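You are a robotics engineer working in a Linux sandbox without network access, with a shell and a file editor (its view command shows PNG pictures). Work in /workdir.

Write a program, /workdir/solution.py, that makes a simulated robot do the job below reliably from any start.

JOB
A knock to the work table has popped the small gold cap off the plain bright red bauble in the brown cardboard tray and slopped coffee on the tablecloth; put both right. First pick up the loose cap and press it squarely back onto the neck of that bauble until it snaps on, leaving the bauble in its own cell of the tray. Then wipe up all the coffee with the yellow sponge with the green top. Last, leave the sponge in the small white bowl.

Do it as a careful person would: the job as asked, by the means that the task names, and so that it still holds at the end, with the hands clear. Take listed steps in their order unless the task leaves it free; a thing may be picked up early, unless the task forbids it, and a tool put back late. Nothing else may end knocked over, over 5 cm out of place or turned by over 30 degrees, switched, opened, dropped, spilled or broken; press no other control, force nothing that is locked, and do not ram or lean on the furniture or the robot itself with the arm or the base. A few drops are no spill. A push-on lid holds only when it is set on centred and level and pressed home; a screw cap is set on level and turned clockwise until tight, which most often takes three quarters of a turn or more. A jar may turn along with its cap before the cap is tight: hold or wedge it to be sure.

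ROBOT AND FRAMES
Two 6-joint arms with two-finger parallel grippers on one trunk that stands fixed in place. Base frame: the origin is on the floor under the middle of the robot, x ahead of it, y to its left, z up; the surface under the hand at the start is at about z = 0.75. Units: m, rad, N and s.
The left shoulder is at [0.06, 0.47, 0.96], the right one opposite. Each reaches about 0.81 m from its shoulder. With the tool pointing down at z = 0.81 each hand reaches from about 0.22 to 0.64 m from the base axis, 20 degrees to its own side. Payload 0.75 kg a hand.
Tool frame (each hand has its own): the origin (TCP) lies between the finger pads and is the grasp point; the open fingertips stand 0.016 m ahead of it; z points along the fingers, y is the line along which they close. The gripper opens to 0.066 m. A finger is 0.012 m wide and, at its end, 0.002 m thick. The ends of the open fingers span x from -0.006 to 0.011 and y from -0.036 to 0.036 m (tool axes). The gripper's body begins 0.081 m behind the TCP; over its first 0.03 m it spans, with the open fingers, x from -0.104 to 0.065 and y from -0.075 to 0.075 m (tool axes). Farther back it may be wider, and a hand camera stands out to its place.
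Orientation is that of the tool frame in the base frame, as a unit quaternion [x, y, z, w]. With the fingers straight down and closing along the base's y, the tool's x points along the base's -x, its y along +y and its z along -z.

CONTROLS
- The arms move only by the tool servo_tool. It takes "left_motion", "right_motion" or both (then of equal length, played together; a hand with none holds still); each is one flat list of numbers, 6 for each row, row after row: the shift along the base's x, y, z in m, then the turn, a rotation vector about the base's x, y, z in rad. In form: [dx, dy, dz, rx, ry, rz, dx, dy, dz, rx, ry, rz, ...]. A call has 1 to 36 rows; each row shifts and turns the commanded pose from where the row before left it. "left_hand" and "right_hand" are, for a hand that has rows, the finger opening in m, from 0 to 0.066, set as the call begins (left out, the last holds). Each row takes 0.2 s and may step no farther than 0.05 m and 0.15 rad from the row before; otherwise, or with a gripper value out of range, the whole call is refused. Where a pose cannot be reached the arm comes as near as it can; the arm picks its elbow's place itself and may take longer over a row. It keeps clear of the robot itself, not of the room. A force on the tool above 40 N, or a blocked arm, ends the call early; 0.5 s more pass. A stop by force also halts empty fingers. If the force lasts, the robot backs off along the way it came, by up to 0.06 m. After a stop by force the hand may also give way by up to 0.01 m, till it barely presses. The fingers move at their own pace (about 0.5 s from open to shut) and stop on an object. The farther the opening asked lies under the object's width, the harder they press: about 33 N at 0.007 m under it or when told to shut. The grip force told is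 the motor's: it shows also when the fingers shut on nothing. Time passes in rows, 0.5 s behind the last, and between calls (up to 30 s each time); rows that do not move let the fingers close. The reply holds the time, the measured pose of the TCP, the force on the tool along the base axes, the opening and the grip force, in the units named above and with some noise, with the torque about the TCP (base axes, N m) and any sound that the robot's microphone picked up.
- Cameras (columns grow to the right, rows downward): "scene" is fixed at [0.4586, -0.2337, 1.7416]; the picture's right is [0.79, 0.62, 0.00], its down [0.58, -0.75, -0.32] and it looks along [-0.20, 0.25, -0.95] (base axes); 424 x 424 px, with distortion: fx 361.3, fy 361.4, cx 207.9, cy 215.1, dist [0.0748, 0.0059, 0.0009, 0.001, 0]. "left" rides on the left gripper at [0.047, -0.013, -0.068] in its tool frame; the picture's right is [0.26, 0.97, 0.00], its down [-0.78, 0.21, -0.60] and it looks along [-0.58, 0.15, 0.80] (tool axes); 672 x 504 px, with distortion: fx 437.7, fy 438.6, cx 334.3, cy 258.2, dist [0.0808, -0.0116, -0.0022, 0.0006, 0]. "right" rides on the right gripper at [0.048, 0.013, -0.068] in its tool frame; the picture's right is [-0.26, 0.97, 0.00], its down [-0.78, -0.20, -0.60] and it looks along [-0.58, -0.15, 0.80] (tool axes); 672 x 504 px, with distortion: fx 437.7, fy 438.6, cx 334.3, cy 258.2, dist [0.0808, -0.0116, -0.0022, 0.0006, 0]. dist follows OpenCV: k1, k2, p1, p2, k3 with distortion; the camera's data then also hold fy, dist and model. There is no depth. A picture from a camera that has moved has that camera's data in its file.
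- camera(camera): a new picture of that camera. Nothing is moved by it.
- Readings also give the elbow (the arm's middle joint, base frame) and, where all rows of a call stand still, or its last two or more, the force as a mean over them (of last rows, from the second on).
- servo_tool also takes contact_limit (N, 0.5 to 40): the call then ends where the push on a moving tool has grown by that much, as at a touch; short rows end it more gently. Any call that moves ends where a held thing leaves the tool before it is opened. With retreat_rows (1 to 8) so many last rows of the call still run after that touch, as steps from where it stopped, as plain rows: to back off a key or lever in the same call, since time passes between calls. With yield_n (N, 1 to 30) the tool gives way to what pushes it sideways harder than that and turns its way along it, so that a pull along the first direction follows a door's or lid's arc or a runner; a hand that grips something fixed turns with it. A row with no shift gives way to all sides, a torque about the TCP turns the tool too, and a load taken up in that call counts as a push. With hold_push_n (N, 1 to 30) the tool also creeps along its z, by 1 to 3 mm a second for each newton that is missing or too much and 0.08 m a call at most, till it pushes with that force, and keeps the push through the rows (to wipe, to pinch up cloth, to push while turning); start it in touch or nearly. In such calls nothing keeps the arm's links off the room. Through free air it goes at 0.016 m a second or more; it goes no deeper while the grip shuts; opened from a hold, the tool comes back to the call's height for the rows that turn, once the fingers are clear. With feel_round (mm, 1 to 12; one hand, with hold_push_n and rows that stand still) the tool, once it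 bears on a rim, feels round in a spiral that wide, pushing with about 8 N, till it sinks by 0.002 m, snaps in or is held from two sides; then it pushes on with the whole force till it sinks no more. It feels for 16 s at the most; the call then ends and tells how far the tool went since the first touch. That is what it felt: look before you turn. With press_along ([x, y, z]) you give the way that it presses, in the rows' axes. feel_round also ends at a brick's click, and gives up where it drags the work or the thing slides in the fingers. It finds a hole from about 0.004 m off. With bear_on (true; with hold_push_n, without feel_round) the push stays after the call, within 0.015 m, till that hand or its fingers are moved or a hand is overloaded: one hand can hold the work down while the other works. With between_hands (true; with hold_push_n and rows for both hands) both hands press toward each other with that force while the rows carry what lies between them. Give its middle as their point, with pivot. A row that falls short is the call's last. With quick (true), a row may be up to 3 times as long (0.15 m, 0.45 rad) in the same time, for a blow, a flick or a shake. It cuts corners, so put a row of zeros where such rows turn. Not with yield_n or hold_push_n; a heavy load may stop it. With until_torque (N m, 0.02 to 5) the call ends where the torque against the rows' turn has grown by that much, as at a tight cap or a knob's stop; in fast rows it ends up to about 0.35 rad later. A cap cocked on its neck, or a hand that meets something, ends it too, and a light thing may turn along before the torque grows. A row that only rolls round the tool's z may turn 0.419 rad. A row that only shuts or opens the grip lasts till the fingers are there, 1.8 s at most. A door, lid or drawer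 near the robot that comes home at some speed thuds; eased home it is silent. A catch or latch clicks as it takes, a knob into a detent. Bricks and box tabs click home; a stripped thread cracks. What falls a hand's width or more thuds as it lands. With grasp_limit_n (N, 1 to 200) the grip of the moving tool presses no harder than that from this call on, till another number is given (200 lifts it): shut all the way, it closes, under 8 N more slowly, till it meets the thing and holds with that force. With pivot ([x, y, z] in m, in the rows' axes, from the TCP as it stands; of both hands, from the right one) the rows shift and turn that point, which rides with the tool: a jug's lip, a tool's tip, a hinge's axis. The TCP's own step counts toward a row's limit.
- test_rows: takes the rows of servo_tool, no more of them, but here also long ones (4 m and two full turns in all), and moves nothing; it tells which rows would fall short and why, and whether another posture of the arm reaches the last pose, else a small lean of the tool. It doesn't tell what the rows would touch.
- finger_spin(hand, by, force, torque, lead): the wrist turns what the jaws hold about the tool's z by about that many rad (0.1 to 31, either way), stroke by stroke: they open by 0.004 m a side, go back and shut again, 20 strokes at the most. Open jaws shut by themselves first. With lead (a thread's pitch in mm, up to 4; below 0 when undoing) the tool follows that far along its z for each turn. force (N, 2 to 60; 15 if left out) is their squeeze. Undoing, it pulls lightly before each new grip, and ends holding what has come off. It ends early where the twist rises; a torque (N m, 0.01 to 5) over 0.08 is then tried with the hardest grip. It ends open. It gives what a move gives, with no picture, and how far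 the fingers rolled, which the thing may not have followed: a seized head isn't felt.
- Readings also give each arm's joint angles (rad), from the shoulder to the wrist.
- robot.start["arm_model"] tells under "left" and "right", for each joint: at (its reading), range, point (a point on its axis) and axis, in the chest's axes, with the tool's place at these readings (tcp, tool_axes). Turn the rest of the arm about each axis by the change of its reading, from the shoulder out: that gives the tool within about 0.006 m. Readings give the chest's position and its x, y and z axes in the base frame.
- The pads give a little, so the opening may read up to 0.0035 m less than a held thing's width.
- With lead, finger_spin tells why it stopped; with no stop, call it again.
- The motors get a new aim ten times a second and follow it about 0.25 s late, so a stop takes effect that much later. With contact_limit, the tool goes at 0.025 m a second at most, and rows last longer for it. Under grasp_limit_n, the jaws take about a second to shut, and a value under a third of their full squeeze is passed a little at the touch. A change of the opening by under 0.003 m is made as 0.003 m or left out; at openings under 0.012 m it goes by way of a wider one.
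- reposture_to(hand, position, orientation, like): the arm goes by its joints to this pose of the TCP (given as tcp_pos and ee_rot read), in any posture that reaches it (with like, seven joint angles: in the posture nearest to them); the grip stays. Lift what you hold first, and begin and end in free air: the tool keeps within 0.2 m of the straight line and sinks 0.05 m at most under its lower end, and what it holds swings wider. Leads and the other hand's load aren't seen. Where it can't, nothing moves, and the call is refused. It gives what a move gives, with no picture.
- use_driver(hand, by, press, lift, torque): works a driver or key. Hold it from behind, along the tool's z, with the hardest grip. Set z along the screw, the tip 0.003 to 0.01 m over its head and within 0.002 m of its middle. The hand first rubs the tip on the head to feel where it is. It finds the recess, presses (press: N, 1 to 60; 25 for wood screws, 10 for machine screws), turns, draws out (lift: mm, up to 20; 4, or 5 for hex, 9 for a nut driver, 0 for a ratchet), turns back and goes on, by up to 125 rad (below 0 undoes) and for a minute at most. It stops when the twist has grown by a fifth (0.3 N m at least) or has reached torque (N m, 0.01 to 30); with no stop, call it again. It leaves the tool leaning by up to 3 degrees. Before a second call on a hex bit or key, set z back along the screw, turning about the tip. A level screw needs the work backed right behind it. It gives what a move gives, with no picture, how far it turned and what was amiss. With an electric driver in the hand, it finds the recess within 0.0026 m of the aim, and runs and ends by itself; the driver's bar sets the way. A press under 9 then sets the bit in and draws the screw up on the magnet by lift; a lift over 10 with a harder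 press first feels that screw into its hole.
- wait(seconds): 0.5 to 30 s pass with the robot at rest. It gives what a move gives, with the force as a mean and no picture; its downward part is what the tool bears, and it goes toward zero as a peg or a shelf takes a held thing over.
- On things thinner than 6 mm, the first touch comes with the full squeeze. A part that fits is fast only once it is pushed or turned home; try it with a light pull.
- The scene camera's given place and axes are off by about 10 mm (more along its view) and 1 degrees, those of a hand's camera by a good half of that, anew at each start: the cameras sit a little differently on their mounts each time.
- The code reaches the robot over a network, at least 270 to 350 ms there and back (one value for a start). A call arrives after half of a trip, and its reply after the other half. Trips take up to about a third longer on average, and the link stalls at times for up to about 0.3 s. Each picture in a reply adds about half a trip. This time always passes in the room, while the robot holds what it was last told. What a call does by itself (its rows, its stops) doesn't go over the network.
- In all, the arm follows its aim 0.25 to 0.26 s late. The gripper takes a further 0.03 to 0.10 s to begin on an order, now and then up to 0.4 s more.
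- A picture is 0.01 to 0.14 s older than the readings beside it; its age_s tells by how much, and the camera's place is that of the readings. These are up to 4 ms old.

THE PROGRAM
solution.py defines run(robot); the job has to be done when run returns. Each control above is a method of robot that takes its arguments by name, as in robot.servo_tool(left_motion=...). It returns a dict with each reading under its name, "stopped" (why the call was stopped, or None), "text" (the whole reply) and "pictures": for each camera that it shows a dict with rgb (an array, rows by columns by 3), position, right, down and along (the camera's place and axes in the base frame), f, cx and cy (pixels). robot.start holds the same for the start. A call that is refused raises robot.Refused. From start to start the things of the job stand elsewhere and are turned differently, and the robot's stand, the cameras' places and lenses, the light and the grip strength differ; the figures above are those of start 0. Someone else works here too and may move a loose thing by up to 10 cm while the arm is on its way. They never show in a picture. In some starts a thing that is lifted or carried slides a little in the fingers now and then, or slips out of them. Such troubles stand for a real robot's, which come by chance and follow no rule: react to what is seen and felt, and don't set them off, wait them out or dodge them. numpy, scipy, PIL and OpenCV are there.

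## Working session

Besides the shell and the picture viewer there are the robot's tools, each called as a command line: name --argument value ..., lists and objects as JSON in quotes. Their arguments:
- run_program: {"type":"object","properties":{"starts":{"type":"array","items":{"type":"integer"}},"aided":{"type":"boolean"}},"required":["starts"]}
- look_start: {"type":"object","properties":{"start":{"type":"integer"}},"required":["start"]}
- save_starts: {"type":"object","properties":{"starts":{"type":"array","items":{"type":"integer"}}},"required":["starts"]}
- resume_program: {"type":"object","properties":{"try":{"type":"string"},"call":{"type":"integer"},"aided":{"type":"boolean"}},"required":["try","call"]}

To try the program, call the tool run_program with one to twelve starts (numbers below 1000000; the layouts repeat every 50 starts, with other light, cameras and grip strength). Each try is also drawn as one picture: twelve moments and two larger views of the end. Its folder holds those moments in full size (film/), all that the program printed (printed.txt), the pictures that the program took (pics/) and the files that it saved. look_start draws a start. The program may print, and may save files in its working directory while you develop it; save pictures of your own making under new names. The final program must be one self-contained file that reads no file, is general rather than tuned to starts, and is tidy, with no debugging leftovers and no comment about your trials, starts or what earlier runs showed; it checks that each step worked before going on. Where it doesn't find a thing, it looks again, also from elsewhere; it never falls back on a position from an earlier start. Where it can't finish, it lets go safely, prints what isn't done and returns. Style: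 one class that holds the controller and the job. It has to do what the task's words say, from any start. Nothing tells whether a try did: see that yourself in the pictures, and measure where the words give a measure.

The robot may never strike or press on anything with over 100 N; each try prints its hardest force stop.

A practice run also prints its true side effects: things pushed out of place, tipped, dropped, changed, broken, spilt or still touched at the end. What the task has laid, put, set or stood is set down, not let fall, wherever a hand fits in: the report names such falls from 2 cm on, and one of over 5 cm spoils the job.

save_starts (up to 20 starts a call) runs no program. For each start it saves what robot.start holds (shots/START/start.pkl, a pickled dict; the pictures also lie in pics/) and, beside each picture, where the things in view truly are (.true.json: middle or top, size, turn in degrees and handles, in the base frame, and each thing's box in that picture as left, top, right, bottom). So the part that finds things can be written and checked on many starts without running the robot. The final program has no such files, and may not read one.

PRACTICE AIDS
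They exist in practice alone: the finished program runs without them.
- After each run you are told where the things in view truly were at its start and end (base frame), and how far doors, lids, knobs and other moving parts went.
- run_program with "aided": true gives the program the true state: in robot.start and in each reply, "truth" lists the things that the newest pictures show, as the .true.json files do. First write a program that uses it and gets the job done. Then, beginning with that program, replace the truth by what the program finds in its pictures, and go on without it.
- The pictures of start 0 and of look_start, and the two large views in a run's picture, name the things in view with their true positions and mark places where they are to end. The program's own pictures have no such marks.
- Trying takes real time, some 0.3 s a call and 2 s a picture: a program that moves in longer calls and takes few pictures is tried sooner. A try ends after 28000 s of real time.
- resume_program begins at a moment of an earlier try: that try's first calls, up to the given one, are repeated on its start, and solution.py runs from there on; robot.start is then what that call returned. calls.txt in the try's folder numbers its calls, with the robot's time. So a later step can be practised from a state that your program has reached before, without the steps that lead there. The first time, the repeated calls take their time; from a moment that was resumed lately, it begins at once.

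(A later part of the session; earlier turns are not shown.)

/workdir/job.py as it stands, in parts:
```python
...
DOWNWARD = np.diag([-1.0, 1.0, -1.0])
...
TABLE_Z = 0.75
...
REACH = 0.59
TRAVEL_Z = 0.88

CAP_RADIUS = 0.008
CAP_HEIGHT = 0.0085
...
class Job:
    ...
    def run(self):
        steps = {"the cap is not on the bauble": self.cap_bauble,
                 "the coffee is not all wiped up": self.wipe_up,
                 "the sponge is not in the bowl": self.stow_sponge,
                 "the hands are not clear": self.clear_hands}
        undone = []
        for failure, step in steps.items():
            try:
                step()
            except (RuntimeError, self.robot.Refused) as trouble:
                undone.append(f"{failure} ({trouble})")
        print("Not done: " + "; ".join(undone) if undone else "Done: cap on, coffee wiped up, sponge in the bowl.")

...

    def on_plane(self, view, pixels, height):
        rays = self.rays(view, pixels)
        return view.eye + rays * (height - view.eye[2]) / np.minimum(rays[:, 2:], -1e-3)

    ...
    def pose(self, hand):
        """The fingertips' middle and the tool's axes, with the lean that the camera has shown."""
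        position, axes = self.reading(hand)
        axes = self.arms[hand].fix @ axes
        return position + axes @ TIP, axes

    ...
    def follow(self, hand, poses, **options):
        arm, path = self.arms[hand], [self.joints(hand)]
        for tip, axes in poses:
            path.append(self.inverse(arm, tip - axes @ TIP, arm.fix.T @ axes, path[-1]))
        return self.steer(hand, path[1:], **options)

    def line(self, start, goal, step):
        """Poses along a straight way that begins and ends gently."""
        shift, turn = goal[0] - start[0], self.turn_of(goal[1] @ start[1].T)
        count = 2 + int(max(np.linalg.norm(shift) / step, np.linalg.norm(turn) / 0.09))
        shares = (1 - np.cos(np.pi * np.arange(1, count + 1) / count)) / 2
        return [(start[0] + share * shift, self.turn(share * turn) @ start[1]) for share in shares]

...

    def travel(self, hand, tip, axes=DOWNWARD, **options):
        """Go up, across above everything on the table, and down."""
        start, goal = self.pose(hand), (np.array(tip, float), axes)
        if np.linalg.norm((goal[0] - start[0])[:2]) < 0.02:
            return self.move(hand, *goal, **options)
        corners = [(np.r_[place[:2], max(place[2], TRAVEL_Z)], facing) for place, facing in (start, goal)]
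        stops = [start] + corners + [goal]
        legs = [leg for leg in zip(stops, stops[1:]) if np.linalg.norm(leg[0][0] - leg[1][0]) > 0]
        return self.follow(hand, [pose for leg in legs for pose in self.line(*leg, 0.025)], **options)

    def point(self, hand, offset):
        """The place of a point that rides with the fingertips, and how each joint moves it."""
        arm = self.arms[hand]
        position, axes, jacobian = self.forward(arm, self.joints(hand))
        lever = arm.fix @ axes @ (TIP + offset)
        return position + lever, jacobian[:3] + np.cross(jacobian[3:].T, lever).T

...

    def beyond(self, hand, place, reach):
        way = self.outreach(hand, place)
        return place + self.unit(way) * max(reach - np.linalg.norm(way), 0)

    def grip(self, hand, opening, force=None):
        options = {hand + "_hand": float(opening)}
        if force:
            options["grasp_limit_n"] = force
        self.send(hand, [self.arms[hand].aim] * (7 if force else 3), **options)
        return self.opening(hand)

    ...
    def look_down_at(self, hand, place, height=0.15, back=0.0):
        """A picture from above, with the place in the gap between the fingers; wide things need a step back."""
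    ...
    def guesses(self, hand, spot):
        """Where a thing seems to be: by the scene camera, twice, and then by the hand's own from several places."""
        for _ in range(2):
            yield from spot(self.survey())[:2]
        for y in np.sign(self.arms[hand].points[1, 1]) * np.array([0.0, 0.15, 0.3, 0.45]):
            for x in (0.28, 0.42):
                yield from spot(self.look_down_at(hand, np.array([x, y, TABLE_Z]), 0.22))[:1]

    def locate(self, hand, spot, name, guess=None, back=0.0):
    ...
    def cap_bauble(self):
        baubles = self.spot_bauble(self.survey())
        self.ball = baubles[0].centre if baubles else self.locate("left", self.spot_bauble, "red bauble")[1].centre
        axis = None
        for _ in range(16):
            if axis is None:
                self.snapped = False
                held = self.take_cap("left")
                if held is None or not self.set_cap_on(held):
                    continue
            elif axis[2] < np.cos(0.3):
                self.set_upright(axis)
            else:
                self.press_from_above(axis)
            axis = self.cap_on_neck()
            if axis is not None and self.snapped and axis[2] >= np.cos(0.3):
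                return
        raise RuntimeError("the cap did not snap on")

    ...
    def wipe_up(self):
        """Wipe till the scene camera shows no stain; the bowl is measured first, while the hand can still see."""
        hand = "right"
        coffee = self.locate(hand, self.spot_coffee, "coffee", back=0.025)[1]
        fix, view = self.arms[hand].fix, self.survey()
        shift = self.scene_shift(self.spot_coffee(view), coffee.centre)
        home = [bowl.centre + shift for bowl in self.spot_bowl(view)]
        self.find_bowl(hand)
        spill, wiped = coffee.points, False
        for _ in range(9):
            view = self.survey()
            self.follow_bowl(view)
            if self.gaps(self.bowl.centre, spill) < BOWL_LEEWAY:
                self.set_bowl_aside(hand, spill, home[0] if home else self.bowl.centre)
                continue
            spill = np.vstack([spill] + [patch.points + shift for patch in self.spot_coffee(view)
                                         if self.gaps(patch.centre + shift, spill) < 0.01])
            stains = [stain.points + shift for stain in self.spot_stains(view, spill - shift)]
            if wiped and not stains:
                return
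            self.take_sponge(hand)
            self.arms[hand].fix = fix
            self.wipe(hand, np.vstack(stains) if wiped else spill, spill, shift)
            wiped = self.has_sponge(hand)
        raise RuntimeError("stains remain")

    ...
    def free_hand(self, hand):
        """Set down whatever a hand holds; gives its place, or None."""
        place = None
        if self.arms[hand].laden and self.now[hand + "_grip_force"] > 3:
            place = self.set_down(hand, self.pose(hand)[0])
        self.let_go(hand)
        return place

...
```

```bash
cd /workdir; for d in runs/0[2-5]*; do [ -f $d/log.txt ] || continue; n=$(grep -c '> take_cap' $d/log.txt); m=$(grep -c '> set_down (left' $d/log.txt); h=$(grep -c 'has_sponge False' $d/log.txt); t=$(grep -c '!! heard: thud' $d/log.txt); c=$(grep -c 'sits_as_before False' $d/log.txt); p=$(grep -c '> press_from' $d/log.txt); u=$(grep -c '> set_upright' $d/log.txt); k=$(grep -c TOUCH $d/log.txt); [ $n -gt 0 ] && echo -n "${d:5:3}/${d#*start}:take$n,down$m,cock$c,touch$k,top$p,upr$u,nosp$h,thud$t  "; done; echo; grep -h 'left the tool' runs/04[6-9]*/log.txt runs/05*/log.txt | grep '   \.' | grep -o 'stopped in row [0-9]*' | sort | uniq -c; cat src/30_close.py | sed -n '/def find_cap/,/^$/p;/def find_crown/,/^$/p'; cat src/32_held.py
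```

```text
021/1:take2,down0,cock0,touch0,top1,upr0,nosp0,thud0  021/6:take1,down0,cock0,touch0,top0,upr0,nosp0,thud0  021/8:take1,down0,cock0,touch0,top1,upr0,nosp0,thud0  021/9:take1,down0,cock0,touch0,top0,upr0,nosp0,thud0  022/1:take1,down0,cock0,touch1,top1,upr0,nosp0,thud0  022/10:take1,down0,cock0,touch2,top0,upr0,nosp0,thud0  022/13:take1,down0,cock0,touch9,top0,upr0,nosp0,thud0  022/14:take1,down0,cock0,touch1,top0,upr0,nosp0,thud0  022/15:take1,down0,cock0,touch5,top0,upr0,nosp0,thud0  022/16:take2,down0,cock0,touch1,top2,upr0,nosp0,thud0  036/117:take1,down0,cock0,touch3,top0,upr0,nosp0,thud0  036/118:take1,down0,cock0,touch2,top1,upr0,nosp0,thud0  036/127:take2,down0,cock0,touch8,top0,upr0,nosp0,thud0  036/136:take1,down0,cock0,touch1,top1,upr0,nosp0,thud0  036/137:take2,down1,cock1,touch3,top0,upr0,nosp0,thud0  036/145:take1,down0,cock0,touch1,top0,upr0,nosp0,thud0  037/127:take1,down0,cock0,touch0,top0,upr0,nosp0,thud0  046/217:take1,down0,cock0,touch5,top0,upr0,nosp0,thud0  046/225:take1,down0,cock0,touch3,top0,upr0,nosp0,thud0  046/226:take1,down0,cock0,touch1,top0,upr0,nosp0,thud0  046/227:take1,down0,cock0,touch1,top0,upr0,nosp0,thud0  046/228:take1,down0,cock0,touch1,top0,upr0,nosp0,thud0  046/229:take1,down0,cock0,touch1,top0,upr0,nosp0,thud0  046/230:take1,down0,cock0,touch2,top0,upr0,nosp0,thud0  046/231:take1,down0,cock0,touch1,top0,upr0,nosp0,thud0  049/232:take1,down0,cock0,touch1,top0,upr0,nosp0,thud0  049/233:take1,down0,cock0,touch1,top0,upr0,nosp0,thud0  049/234:take1,down0,cock0,touch2,top0,upr0,nosp0,thud0  049/235:take1,down0,cock0,touch1,top0,upr0,nosp0,thud0  049/238:take1,down0,cock0,touch2,top0,upr0,nosp0,thud0  049/239:take1,down0,cock0,touch2,top0,upr0,nosp0,thud0  049/240:take1,down0,cock0,touch2,top1,upr0,nosp0,thud0  049/241:take1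,down0,cock0,touch5,top0,upr0,nosp0,thud0  050/218:take1,down0,cock0,touch2,top1,upr0,nosp0,thud0  050/222:take1,down0,cock0,touch8,top0,upr0,nosp0,thud0  050/242:take1,down0,cock0,touch3,top0,upr0,nosp0,thud0  050/243:take1,down0,cock0,touch2,top0,upr0,nosp0,thud0  050/244:take1,down0,cock0,touch1,top0,upr0,nosp0,thud0  050/246:take1,down0,cock0,touch1,top0,upr0,nosp0,thud0  050/247:take1,down0,cock0,touch1,top1,upr0,nosp0,thud0  050/248:take2,down1,cock1,touch15,top0,upr0,nosp0,thud0  050/249:take1,down0,cock0,touch2,top0,upr0,nosp0,thud0  050/272:take1,down0,cock0,touch2,top0,upr0,nosp0,thud0  
     18 stopped in row 2
     16 stopped in row 3
      2 stopped in row 4
      2 stopped in row 9
    def find_crown(self, view, ball, hidden):
        """The way from the bauble's middle to a cap that sits on it: a gold disc with no gold around it."""
        red, green, blue = self.colours(view, 1.0)
        gold = np.clip((green - blue) / (red + 0.08), 0.05, 0.3) * (green > 0.55 * red) * ~hidden
        disc = np.vstack([self.ring(NOWHERE, UP, radius, 24) for radius in (0.003, 0.006, 0.0078, 0.0086)])
        rings = [disc, np.vstack([self.ring(NOWHERE, UP, radius, 36) for radius in (0.0100, 0.0108)])]
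        lean = np.zeros(2)
        for step in (0.04, 0.006):
            leans = lean + (np.indices((33, 33)).reshape(2, -1).T - 16) * step
            turns = self.turn(np.cross(UP, np.c_[leans, np.zeros(len(leans))]))
            inner, outer = (self.sample(gold, self.pixels(view, ball + (points + CROWN_RISE * UP) @ turns.swapaxes(1, 2)))
                            for points in rings)
            score = inner.mean(1) - outer.mean(1)
            lean = leans[score.argmax()]
        return SimpleNamespace(axis=turns[score.argmax()] @ UP) if score.max() > 0.12 else None

    def find_cap(self, view, guess, leeway):
        """The line of sight to the middle of the cap that is nearest to a guess, if one is near enough."""
        sights = []
        for blob in self.gold_blobs(view, 120):
            centre, roundness = self.blob_as_ball(view, blob, CAP_RADIUS)
            sight, distance = self.unit(centre - view.eye), np.linalg.norm(guess - view.eye)
            if roundness > 0.55 and 0.6 < np.linalg.norm(centre - view.eye) / distance < 1.3:
                sights.append((np.linalg.norm(np.cross(sight, guess - view.eye)), sight))
        miss, sight = min(sights, key=lambda item: item[0], default=(np.inf, None))
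        return sight if miss < leeway else None

    def cap_mask(self, view, held):
        """The pixels that the cap in the fingers may hide."""
        foot = view.tcp + view.tool @ (TIP + held)
        points = np.vstack([self.ring(foot + rise * UP, UP, PETAL_RADIUS + 0.001) for rise in (-PETAL_DROP, 0.012)])
        mask = np.zeros(view.rgb.shape[:2], np.uint8)
        cv2.fillConvexPoly(mask, cv2.convexHull(np.round(self.pixels(view, points)).astype(np.int32)), 1)
        return mask > 0

    def find_held(self, view, held, way):
        """The middle of the cap's foot in the tool frame, from its near edge against the red bauble.

        One picture can't tell a shift along the line of sight, so the cap is sought along one way.
        """
        red, green, _ = self.colours(view, 0.6)
        redness = np.clip((red - green) / (red + green + 0.04), 0.15, 0.5)
        free = 1.0 - self.finger_mask(view, 2)
        angle = np.linspace(-1.0, 1.0, 60)
        spokes = np.c_[np.cos(angle), np.sin(angle), np.zeros(len(angle))]

        def arc(shift, radius=PETAL_RADIUS):
            points = TIP + held + PETAL_DROP * UP + np.multiply.outer(shift, way)[..., None, :] + radius * spokes
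            return self.pixels(view, view.tcp + points @ view.tool.T)

        shifts = np.arange(-0.008, 0.008, 0.0002)
        inner, outer = arc(shifts, PETAL_RADIUS - 0.0008), arc(shifts, PETAL_RADIUS + 0.0008)
        rise = (self.sample(redness, outer) - self.sample(redness, inner)) * self.sample(free, outer)
        shift = shifts[rise.sum(1).argmax()]
        for _ in range(2):
            normals = self.unit(arc(shift, PETAL_RADIUS + 0.0005) - arc(shift))
            spots, steep = self.seek_edges(redness, arc(shift), normals, 4.5)
            keep = (steep > 0.05) & (self.sample(free, spots + 3 * normals) == 1)
            if keep.sum() < 20:
                return None
            shift = least_squares(lambda x: np.sum((arc(x[0]) - spots) * normals, axis=1)[keep], [shift],
                                  loss="soft_l1", f_scale=2.0, x_scale=0.001).x[0]
        return held + shift * np.asarray(way)

    def sits_as_before(self, view, first):
        """Whether the cap's top looks as it did in an earlier picture; its gleam changes as soon as it cocks."""
        column, row = np.round(self.pixels(first, first.tcp + first.tool @ (TIP - 0.008 * UP))).astype(int)
        crops = [gaussian_filter(np.float32(picture.rgb[row - half:row + half, column - half:column + half, 1]), 1.5)
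                 for picture, half in ((view, 23), (first, 20))]
        return cv2.matchTemplate(*crops, cv2.TM_CCOEFF_NORMED).max() > 0.68
```

```bash
cd /workdir; for d in runs/022_start16 runs/036_start127; do echo == $d; grep -E 'take_cap|cap_on_cloth|cap_on_neck|press_from|snap|set_cap_on|locate \(view' $d/log.txt | sed 's/way=.*//; s/  */ /g' | cut -c1-90 | head -22; done; grep -B2 'stopped in row 9' runs/04[6-9]*/log.txt runs/05*/log.txt | cut -c1-150 | head -8; cat src/20_calib.py; sed -n '1,/def find_crown/p' src/30_close.py
```

```text
== runs/022_start16
t10 > take_cap (left)
t19 locate (view {centre=[291.8 35.5 755. ] 
t19 cap_on_cloth [294.3 29. 750. ]
t23 cap_on_cloth [293.9 26.8 750. ]
t34 cap_on_cloth [292.8 26.2 753.1]
t39 take_cap [0.9 0. 1.6]
t39 > set_cap_on ([0.9 0. 1.6])
t45 locate (view {centre=[373. 280. 784.] 
t72 cap_on_neck [-51. -34.6 998.1]
t72 > press_from_above ([-51. -34.6 998.1])
t104 cap_on_neck [326.1 78.8 942.1]
t104 > press_from_above ([326.1 78.8 942.1])
t119 . l [399.6 284. 818.9] F [ 5.7 -0.5 24. ] w 8.8 g 0 heard: snap
t119 !! heard: snap
t134 cap_on_neck None
t134 > take_cap (left)
== runs/036_start127
t9 > take_cap (left)
t19 locate (view {centre=[291.8 -32. 755. ] 
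t19 cap_on_cloth [287. -32.7 750. ]
t23 cap_on_cloth [287.6 -32.6 750. ]
t35 cap_on_cloth [289.6 -29.9 749.6]
t44 > take_cap (left)
t61 locate (view {centre=[291.8 -26. 755. ] 
t61 cap_on_cloth [294.8 -26.9 750. ]
t65 cap_on_cloth [293.1 -26.9 750. ]
t76 cap_on_cloth [293. -25.8 749.1]
t86 take_cap [ 0. -0. 0.7]
t86 > set_cap_on ([ 0. -0. 0.7])
t91 locate (view {centre=[372.3 228.5 784. ] 
t252 . l [370.6 228. 814.3] F [ 4.8 -5.1 15.4] w 14.7 g 24 q [ 38 21 107 -1 52 38] heard: 
t252 !! heard: snap stops so far: 1, the hardest at 41 N
t255 set_cap_on True
t258 cap_on_neck [-52. 12. 998.6]
t269 locate (view {centre=[ 450.6 -298. 799. ] 
t273 locate (view {centre=[ 457.9 -301.3 799. ] 
t287 locate (view {centre=[ 415. -154. 750.] 
t301 locate (view {centre=[ 360.2 -320.6 782. ] 
runs/049_start241/log.txt-t225 has_sponge True
runs/049_start241/log.txt-t225 > wipe (right . . [-2.2 -0.6  0. ])
runs/049_start241/log.txt:t229    . r [ 385.6 -181.3  877. ] F [3.7 3.2 0.7] w 33.9 g 8 q [ 41  22  92   2  67 -17] stopped in row 9 (right hand): the
runs/049_start241/log.txt:t229 !! stopped in row 9 (right hand): the held thing left the tool; the commanded pose is now the measured one
    # --------------------------------------------------------- calibration

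    def finger_edges(self, opening, count=16):
        """Points on the fingers' outlines in the tool frame, and the way that each edge runs."""
        points, ways = [], []
        for side in (-1, 1):
            for (start, end), sense in zip(FINGER_EDGES, (-1, 1, 1)):
                edge = (np.linspace(start, end, count) + [0, opening / 2, 0]) * [1, side, 1]
                points.append(edge)
                ways.append(np.tile(self.unit(edge[-1] - edge[0]) * sense * side, (count, 1)))
        return np.vstack(points), np.vstack(ways)

    def fit_mount(self, views, axes, eye):
        """The place of a hand camera in its tool frame, from the dark fingers in its pictures."""
        greys = [gaussian_filter(view.rgb.mean(2), 0.7) for view in views]
        edges = [self.finger_edges(view.opening) for view in views]

        def camera(error):
            return SimpleNamespace(lens=views[0].lens, dist=views[0].dist,
                                   axes=self.turn(error[:3]) @ axes, eye=eye + error[3:])

        def outline(error, points, ways):
            spots = self.pixels(camera(error), points)
            along = self.unit(self.pixels(camera(error), points + 1e-4 * ways) - spots)
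            return spots, along[:, ::-1] * [-1, 1]

        error = np.zeros(6)
        for step, span, gap in ((0.0015, 13, 5.0), (0.0005, 4, 2.5)):
            shifts = error[3:] + step * (np.indices((2 * span + 1,) * 3).reshape(3, -1).T - span)
            score = -np.sum((shifts / 0.006) ** 2, axis=1) * 0.002
            for grey, (points, ways) in zip(greys, edges):
                shade = gaussian_filter(np.log(np.clip(grey, 45, 110)), gap / 2)
                normals = outline(error, points[::3], ways[::3])[1]
                spots = self.pixels(camera(np.zeros(6)), points[::3] - shifts[:, None])
                rise = self.sample(shade, spots + gap * normals) - self.sample(shade, spots - gap * normals)
                score += rise.mean(1) / len(views)
            error[3:] = shifts[score.argmax()]
        for reach in (5, 3, 2):
            found = []
            for grey, (points, ways) in zip(greys, edges):
                spots, normals = outline(error, points, ways)
                spots, steep = self.seek_edges(grey, spots, normals, reach)
                keep = steep > 8
                found.append((points[keep], spots[keep], normals[keep]))
            points, spots, normals = (np.vstack(part) for part in zip(*found))

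            def misfit(guess):
                off = np.sum((self.pixels(camera(guess), points) - spots) * normals, axis=1)
                return np.r_[off, guess[:3] * 40, guess[3:] * 20]

            error = least_squares(misfit, error, loss="soft_l1", f_scale=0.3, x_scale=0.005).x
        share = np.sum(np.abs(misfit(error)[:-6]) < 0.7) / sum(len(edge[0]) for edge in edges)
        return camera(error).axes, camera(error).eye, share

    def learn_mount(self, hand, view):
        """Refine the camera's place on its hand with one more picture of the empty fingers."""
        arm = self.arms[hand]
        if len(arm.mount_views) < 3 and not arm.laden:
            arm.mount_views.append(view)
            axes, eye, share = self.fit_mount(arm.mount_views, *arm.given_mount)
            if share > 0.3:
                arm.mount = (axes, eye)
            else:
                arm.mount_views.pop()
            self.relocate(view, hand)

    def learn_lean(self, hand, view):
        """Correct the tool's read orientation by the upright and level edges in a picture."""
        vertical = self.find_vertical(view)
        if vertical and vertical.doubt < 0.015:
            self.arms[hand].fix = self.swing(vertical.up, UP) @ self.arms[hand].fix
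            self.relocate(view, hand)

    def finger_mask(self, view, margin=4):
        """The pixels that the hand's own fingers may hide."""
        mask = np.zeros(view.rgb.shape[:2], np.uint8)
        corners = []
        for (start, end) in (FINGER_EDGES[0], FINGER_EDGES[2]):
            start, end = np.array(start), np.array(end)
            corners += [start + (end - start) * (z - start[2]) / (end[2] - start[2]) for z in (TIP[2], -0.045)]
        corners += [corners[0] * [1, 0, 1], corners[1] * [1, 0.2, 1], corners[3] + [0, 0.03, 0]]
        corners = np.array(corners)
        corners = np.linspace(corners[:, None], corners[None], 12).reshape(-1, 3)
        for side in (-1, 1):
            points = (corners + [0, view.opening / 2, 0]) * [1, side, 1]
            spots = self.pixels(view, view.tcp + points @ view.tool.T)
            cv2.fillConvexPoly(mask, cv2.convexHull(np.round(spots).astype(np.int32)), 1)
        return cv2.dilate(mask, np.ones((2 * margin + 1,) * 2, np.uint8)) > 0

    def find_vertical(self, view):
        """The true upward direction in the view's frame, from the edges of box-shaped things."""
        grey = cv2.undistort(cv2.cvtColor(view.rgb, cv2.COLOR_RGB2GRAY), view.lens, view.dist)
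        clear = cv2.undistort(np.uint8(~self.finger_mask(view)), view.lens, view.dist)
        clear = cv2.erode(clear, np.ones((9, 9), np.uint8), borderValue=0) * 1.0
        grey = (255 * np.sqrt(cv2.GaussianBlur(grey, (0, 0), 0.6) / 255.0)).astype(np.uint8)
        lines = cv2.createLineSegmentDetector().detect(grey)[0]
        if lines is None:
            return None
        ends = lines.reshape(-1, 2, 2).astype(float)
        length = np.linalg.norm(ends[:, 1] - ends[:, 0], axis=1)
        keep = (length > 22) & (self.sample(clear, ends.mean(1)) == 1)
        ends, length = ends[keep], length[keep]
        if len(ends) < 8:
            return None
        rays = np.concatenate([(ends - view.lens[:2, 2]) / np.diag(view.lens)[:2], np.ones((len(ends), 2, 1))], 2)
        normals = self.unit(np.cross(rays[:, 0], rays[:, 1])) @ view.axes.T
        middles = self.unit(rays.mean(1)) @ view.axes.T
        noise = np.hypot(0.003, 0.3 / length)

        def misfits(frames):
            lever = np.sqrt(np.maximum(1 - (middles @ frames) ** 2, 0.02))
            return np.min(np.abs(normals @ frames) / lever, axis=-1)

        tilts = np.radians(np.indices((17, 17)).reshape(2, -1).T - 8.0)
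        tilts = self.turn(np.c_[tilts, np.zeros(len(tilts))])
        best = []
        for yaw in np.radians(np.arange(90.0)):
            frames = tilts @ self.turn(UP * yaw)
            score = np.exp(-0.5 * (misfits(frames) / np.hypot(noise, 0.008)) ** 2) @ length
            best.append((score.max(), frames[score.argmax()]))
        frame = max(best, key=lambda item: item[0])[1]
        fit = least_squares(lambda turn: misfits(self.turn(turn) @ frame) / noise, np.zeros(3),
                            loss="arctan", f_scale=1.5, x_scale=0.01)
        frame = self.turn(fit.x) @ frame
        agree = misfits(frame) < 2 * noise
        family = np.argmin(np.abs(normals @ frame), axis=1)
        slopes = (np.cross(frame.T[family], normals) / noise[:, None])[agree]
        doubt = np.sqrt(np.trace(np.linalg.inv(slopes.T @ slopes + np.eye(3))[:2, :2]))
        return SimpleNamespace(up=frame[:, 2], doubt=doubt)

    # ------------------------------------------------------ close-up finders

    @staticmethod
    def colours(view, blur=0.7):
        """Red, green and blue with the white cloth as 1, 1, 1."""
        rgb = gaussian_filter(view.rgb.astype(np.float32), (blur, blur, 0))
        pale = rgb[::4, ::4].reshape(-1, 3)
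        pale = pale[pale.min(1) > 0.7 * pale.max(1)]
        grey = pale.mean(1)
        pale = pale[grey >= np.percentile(grey, 70)]
        return np.moveaxis(rgb / np.maximum(np.median(pale, axis=0), 1), 2, 0)

    def ball_outline(self, view, centre, count=96):
        way = centre - view.eye
        sine = BALL_RADIUS / np.linalg.norm(way)
        return self.pixels(view, self.ring(centre - way * sine ** 2, way, BALL_RADIUS * np.sqrt(1 - sine ** 2), count))

    def find_ball(self, view, guess, leeway, hidden):
        """The middle of the red bauble: roughly from its red, then from its pale outline."""
        red, green, blue = self.colours(view, 0.8)
        redness = (red - green) / (red + green + 0.06)
        centre = guess
        if leeway:
            blobs = self.blobs((redness > 0.25) & (blue > 0.6 * green) & ~hidden, 400, 7)
            ways = [self.unit(self.rays(view, blob[::7]).mean(0)) for blob in blobs]
            centres = [view.eye + np.linalg.norm(guess - view.eye) * way for way in ways]
            centre = next((place for place in centres if np.linalg.norm(place - guess) < leeway + 0.02), None)
            if centre is None:
                return None
        free = 1.0 - cv2.dilate(hidden.astype(np.uint8), np.ones((7, 7), np.uint8))

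        def visible(spots):
            return (self.sample(free, spots) == 1) & self.in_picture(view, spots, 4)

        def fit(spots, start):
            rays = self.rays(view, spots)
            return least_squares(
                lambda point: (np.linalg.norm(np.cross(rays, point - view.eye), axis=1) - BALL_RADIUS) / 0.00015,
                start, loss="cauchy", x_scale=0.001)

        shade = -np.log((red + green) / 2 + 0.08)
        tint = gaussian_filter(np.clip(redness, 0.1, 0.35), 1.5)
        for step, count, gap in ((3.0, 60, 3.5), (1.0, 120, 1.5))[0 if leeway else 1:]:
            outline = self.ball_outline(view, centre, count)
            normals = self.outward(outline)
            shifts = step * (np.indices((19, 19, 11)).reshape(3, -1).T - [9, 9, 5])
            spots = outline + normals * (shifts[:, :2] @ normals.T + shifts[:, 2:])[..., None]
            rise = self.sample(shade, spots + gap * normals) - self.sample(shade, spots - gap * normals)
            inner = spots - 0.12 * (outline - outline.mean(0))
            fading = self.sample(tint, inner) - self.sample(tint, spots + gap * normals)
            spots = spots[((np.clip(rise, -0.1, 0.25) + 0.6 * fading) * visible(spots)).sum(1).argmax()]
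            centre = fit(spots, centre).x
        for reach in (2.0, 1.5):
            outline = self.ball_outline(view, centre, 180)
            spots, steep = self.seek_edges(shade, outline, self.outward(outline), reach)
            keep = visible(spots) & (steep > 0.025)
            if keep.sum() < 40:
                return None
            result = fit(spots[keep], centre)
            centre = result.x
        share = np.sum(np.abs(result.fun) < 2) / len(outline)
        return SimpleNamespace(centre=centre, share=share) if share > 0.25 else None

    def find_neck(self, view, ball, hidden):
        """The way that the open neck points from the bauble's middle.

        Its far rim shows dark against the bauble's pale sheen, its near rim red against the black bore.
        """
        red, green, blue = self.colours(view, 0.7)
        free = 1.0 - cv2.dilate(hidden.astype(np.uint8), np.ones((5, 5), np.uint8))
        toward = np.arctan2(*(view.eye - ball)[1::-1])
        arcs = []
        for image, radius, middle, span, floor in (((green + blue) / 2, NECK_RADIUS, toward + np.pi, 1.65, 0.05),
                                                   (red, BORE_RADIUS, toward, 1.2, 0.15)):
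            angle = middle + np.linspace(-span, span, 36)
            arcs.append((image, radius * np.c_[np.cos(angle), np.sin(angle), 0 * angle], floor))

        def rim(leans, spokes):
            turns = self.turn(np.cross(UP, np.c_[leans, np.zeros(len(leans))]))
            return self.pixels(view, ball + (spokes + NECK_RISE * UP) @ turns.transpose(0, 2, 1))

        leans = (np.indices((51, 51)).reshape(2, -1).T - 25) * 0.015
        score = np.zeros(len(leans))
        for image, spokes, floor in arcs:
            inner, outer = rim(leans, 0.88 * spokes), rim(leans, 1.12 * spokes)
            rise = np.log((self.sample(image, outer) + floor) / (self.sample(image, inner) + floor))
            score += np.sum(np.clip(rise, -0.3, 0.6) * self.sample(free, outer), axis=1)
        lean = leans[score.argmax()]
        for reach in (2.0, 1.5):
            found = []
            for image, spokes, floor in arcs:
                outline = rim([lean], spokes)[0]
                normals = self.unit(rim([lean], 1.1 * spokes)[0] - outline)
                spots, steep = self.seek_edges(image, outline, normals, reach)
                keep = (steep > 0.15 * floor) & (self.sample(free, spots) == 1) & self.in_picture(view, spots, 2)
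                found.append((spokes[keep], spots[keep], normals[keep]))
            if min(len(part[0]) for part in found) < 10:
                return None
            spokes, spots, normals = (np.vstack(part) for part in zip(*found))
            fit = least_squares(lambda x: np.sum((rim([x], spokes)[0] - spots) * normals, axis=1), lean,
                                loss="soft_l1", f_scale=0.3, x_scale=0.02)
            lean = fit.x
        share = np.sum(np.abs(fit.fun) < 0.7) / 72
        return SimpleNamespace(axis=self.turn(np.cross(UP, [*lean, 0])) @ UP, share=share) if share > 0.4 else None

    def find_crown(self, view, ball, hidden):
```

```bash
cd /workdir; python - <<'E'
def edit(p,*pairs):
    s=open(p).read()
    for a,b in pairs:
        assert a in s,(p,a)
        s=s.replace(a,b)
    open(p,'w').write(s)
s=open('src/15_arm.py').read()
edit('src/15_arm.py',(s[s.index("    def travel"):s.index("    def point(")],'''    def travel(self, hand, tip, axes=DOWNWARD, **options):
        """Go up, across above everything on the table, and down; a load that only shifts doesn't end the way."""
        goal = (np.array(tip, float), axes)
        for _ in range(4):
            stops = [self.pose(hand), goal]
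            if np.linalg.norm((goal[0] - stops[0][0])[:2]) > 0.02:
                stops[1:1] = [(np.r_[place[:2], TRAVEL_Z], facing) for place, facing in stops if place[2] < TRAVEL_Z]
            poses = [pose for leg in zip(stops, stops[1:]) for pose in self.line(*leg, 0.025)]
            if self.follow(hand, poses, **options):
                return
            if "left the tool" not in self.now["stopped"]:
                break
        raise RuntimeError("the arm was stopped on its way")

'''),(s[s.index("    def beyond"):s.index("    def grip(")],''))
s=open('src/10_geom.py').read()
edit('src/10_geom.py',(s[s.index("    def on_plane"):s.index("    @staticmethod\n    def sample")],''))
edit('src/38_seek.py',('''        for y in np.sign(self.arms[hand].points[1, 1]) * np.array([0.0, 0.15, 0.3, 0.45]):
            for x in (0.28, 0.42):
                yield from spot(self.look_down_at(hand, np.array([x, y, TABLE_Z]), 0.22))[:1]
''','''        for x, y in OUTLOOKS:
            place = np.array([x, y * np.sign(self.arms[hand].points[1, 1]), TABLE_Z])
            yield from spot(self.look_down_at(hand, place, 0.22))[:1]
'''))
edit('src/00_head.py',("TRAVEL_Z = 0.88\n","TRAVEL_Z = 0.88\nOUTLOOKS = ((0.28, 0.45), (0.28, 0.3), (0.4, 0.3), (0.4, 0.15), (0.28, 0.15), (0.28, 0.0), (0.4, 0.0))\n"))
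edit('src/40_cap.py',("            if axis is not None and self.snapped and axis[2] >= np.cos(0.3):\n                return\n","            if self.snapped and (axis is None or axis[2] >= np.cos(0.3)):\n                return\n"),
 ('''        raise RuntimeError("the cap did not snap on")''','''        if not self.snapped:
            raise RuntimeError("the cap did not snap on")'''))
edit('src/50_sponge.py',('''        hand = "right"
        coffee = self.locate''','''        hand = "right"
        self.free_hand("left")
        coffee = self.locate'''))
edit('src/05_init.py',("(RuntimeError, self.robot.Refused)","(RuntimeError, ValueError, cv2.error, self.robot.Refused)"))
E
grep -n 'self.travel(' src/*.py | grep -E 'if |return|= ' ; grep -n '"stopped"' src/*.py; grep -h -m1 'left the tool' runs/049_start241/calls.txt | cut -c1-200; ./build.sh; python - <<'E'
import ast,re
s=open('/workdir/job.py').read(); t=ast.parse(s)
names=[n.name for n in ast.walk(t) if isinstance(n,ast.FunctionDef)]+[x.id for n in t.body if isinstance(n,ast.Assign) for x in n.targets]+[a.name for n in t.body if isinstance(n,(ast.Import,ast.ImportFrom)) for a in n.names]
print('unused',[n for n in names if len(re.findall(r'\b'+n+r'\b',s))<2])
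for i,l in enumerate(s.split('\n')):
    if len(l)>120: print(i+1,len(l),l.strip()[:140])
print(len(s.split('\n')))
E
python -m pyflakes job.py 2>&1 | head; sed -n '/return SimpleNamespace(axis=turns/,$p' src/30_close.py | sed -n '/def find_cap/,$p' | tail -n +11; grep -n 'def gold_blobs\|def blob_as_ball' src/*.py
```

```text
src/15_arm.py:55:            if self.now["stopped"]:
src/15_arm.py:126:            if "left the tool" not in self.now["stopped"]:
unused ['__init__', 'run', 'numpy']
772 122 inner, outer = (self.sample(gold, self.pixels(view, ball + (points + CROWN_RISE * UP) @ turns.swapaxes(1, 2)))
1351 122 ends = [share(self.is_green(*colours), end * np.array([0.012, 0.02, 0.028]), (-0.01, 0, 0.01)) for end in (-1, 1)]
1541
python3.13: No module named pyflakes

src/30_close.py:122:    def gold_blobs(self, view, least):
src/30_close.py:127:    def blob_as_ball(self, view, blob, radius):
```

```bash
cd /workdir && ls && cat build.sh && wc -l src/*.py && awk 'length>120{print FILENAME": "FNR": "length}' src/*.py
```

```text
an1.py
an2.py
an3.py
an4.py
an5.py
an6.py
base.py
build.sh
dev.py
devall.py
devbase.py
devcap.py
devprobe.py
devres.py
devres2.py
devrun.py
devsp.py
devtouch.py
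devx.py
fing1.py
fing2.py
geo.py
job.py
kin.py
lg.sh
mont.py
over.py
pics
runs
sheet.py
sheet2.py
shots
solution.py
src
start0
t1.py
t10.py
t11.py
t12.py
t13.py
t14.py
t15.py
t16.py
t17.py
t18.py
t19.py
t2.py
t20.py
t21.py
t22.py
t23.py
t24.py
t25.py
t26.py
t27.py
t28.py
t29.py
t3.py
t30.py
t31.py
t4.py
t5.py
t6.py
t7.py
t8.py
t9.py
t_cof.py
t_cof2.py
t_filled.py
t_near.py
t_put.py
t_str.py
tab.py
tmp
vw.py
#!/bin/bash
cd /workdir; cat src/*.py > job.py; if [ -n "$1" ]; then cat job.py $1 > solution.py; fi
   56 src/00_head.py
   46 src/05_init.py
   88 src/10_geom.py
  190 src/15_arm.py
  130 src/20_calib.py
  146 src/25_plan.py
  150 src/30_close.py
   44 src/32_held.py
   71 src/34_sponge_fit.py
   82 src/38_seek.py
  209 src/40_cap.py
  328 src/50_sponge.py
 1540 total
src/30_close.py: 116: 122
src/50_sponge.py: 139: 122
```

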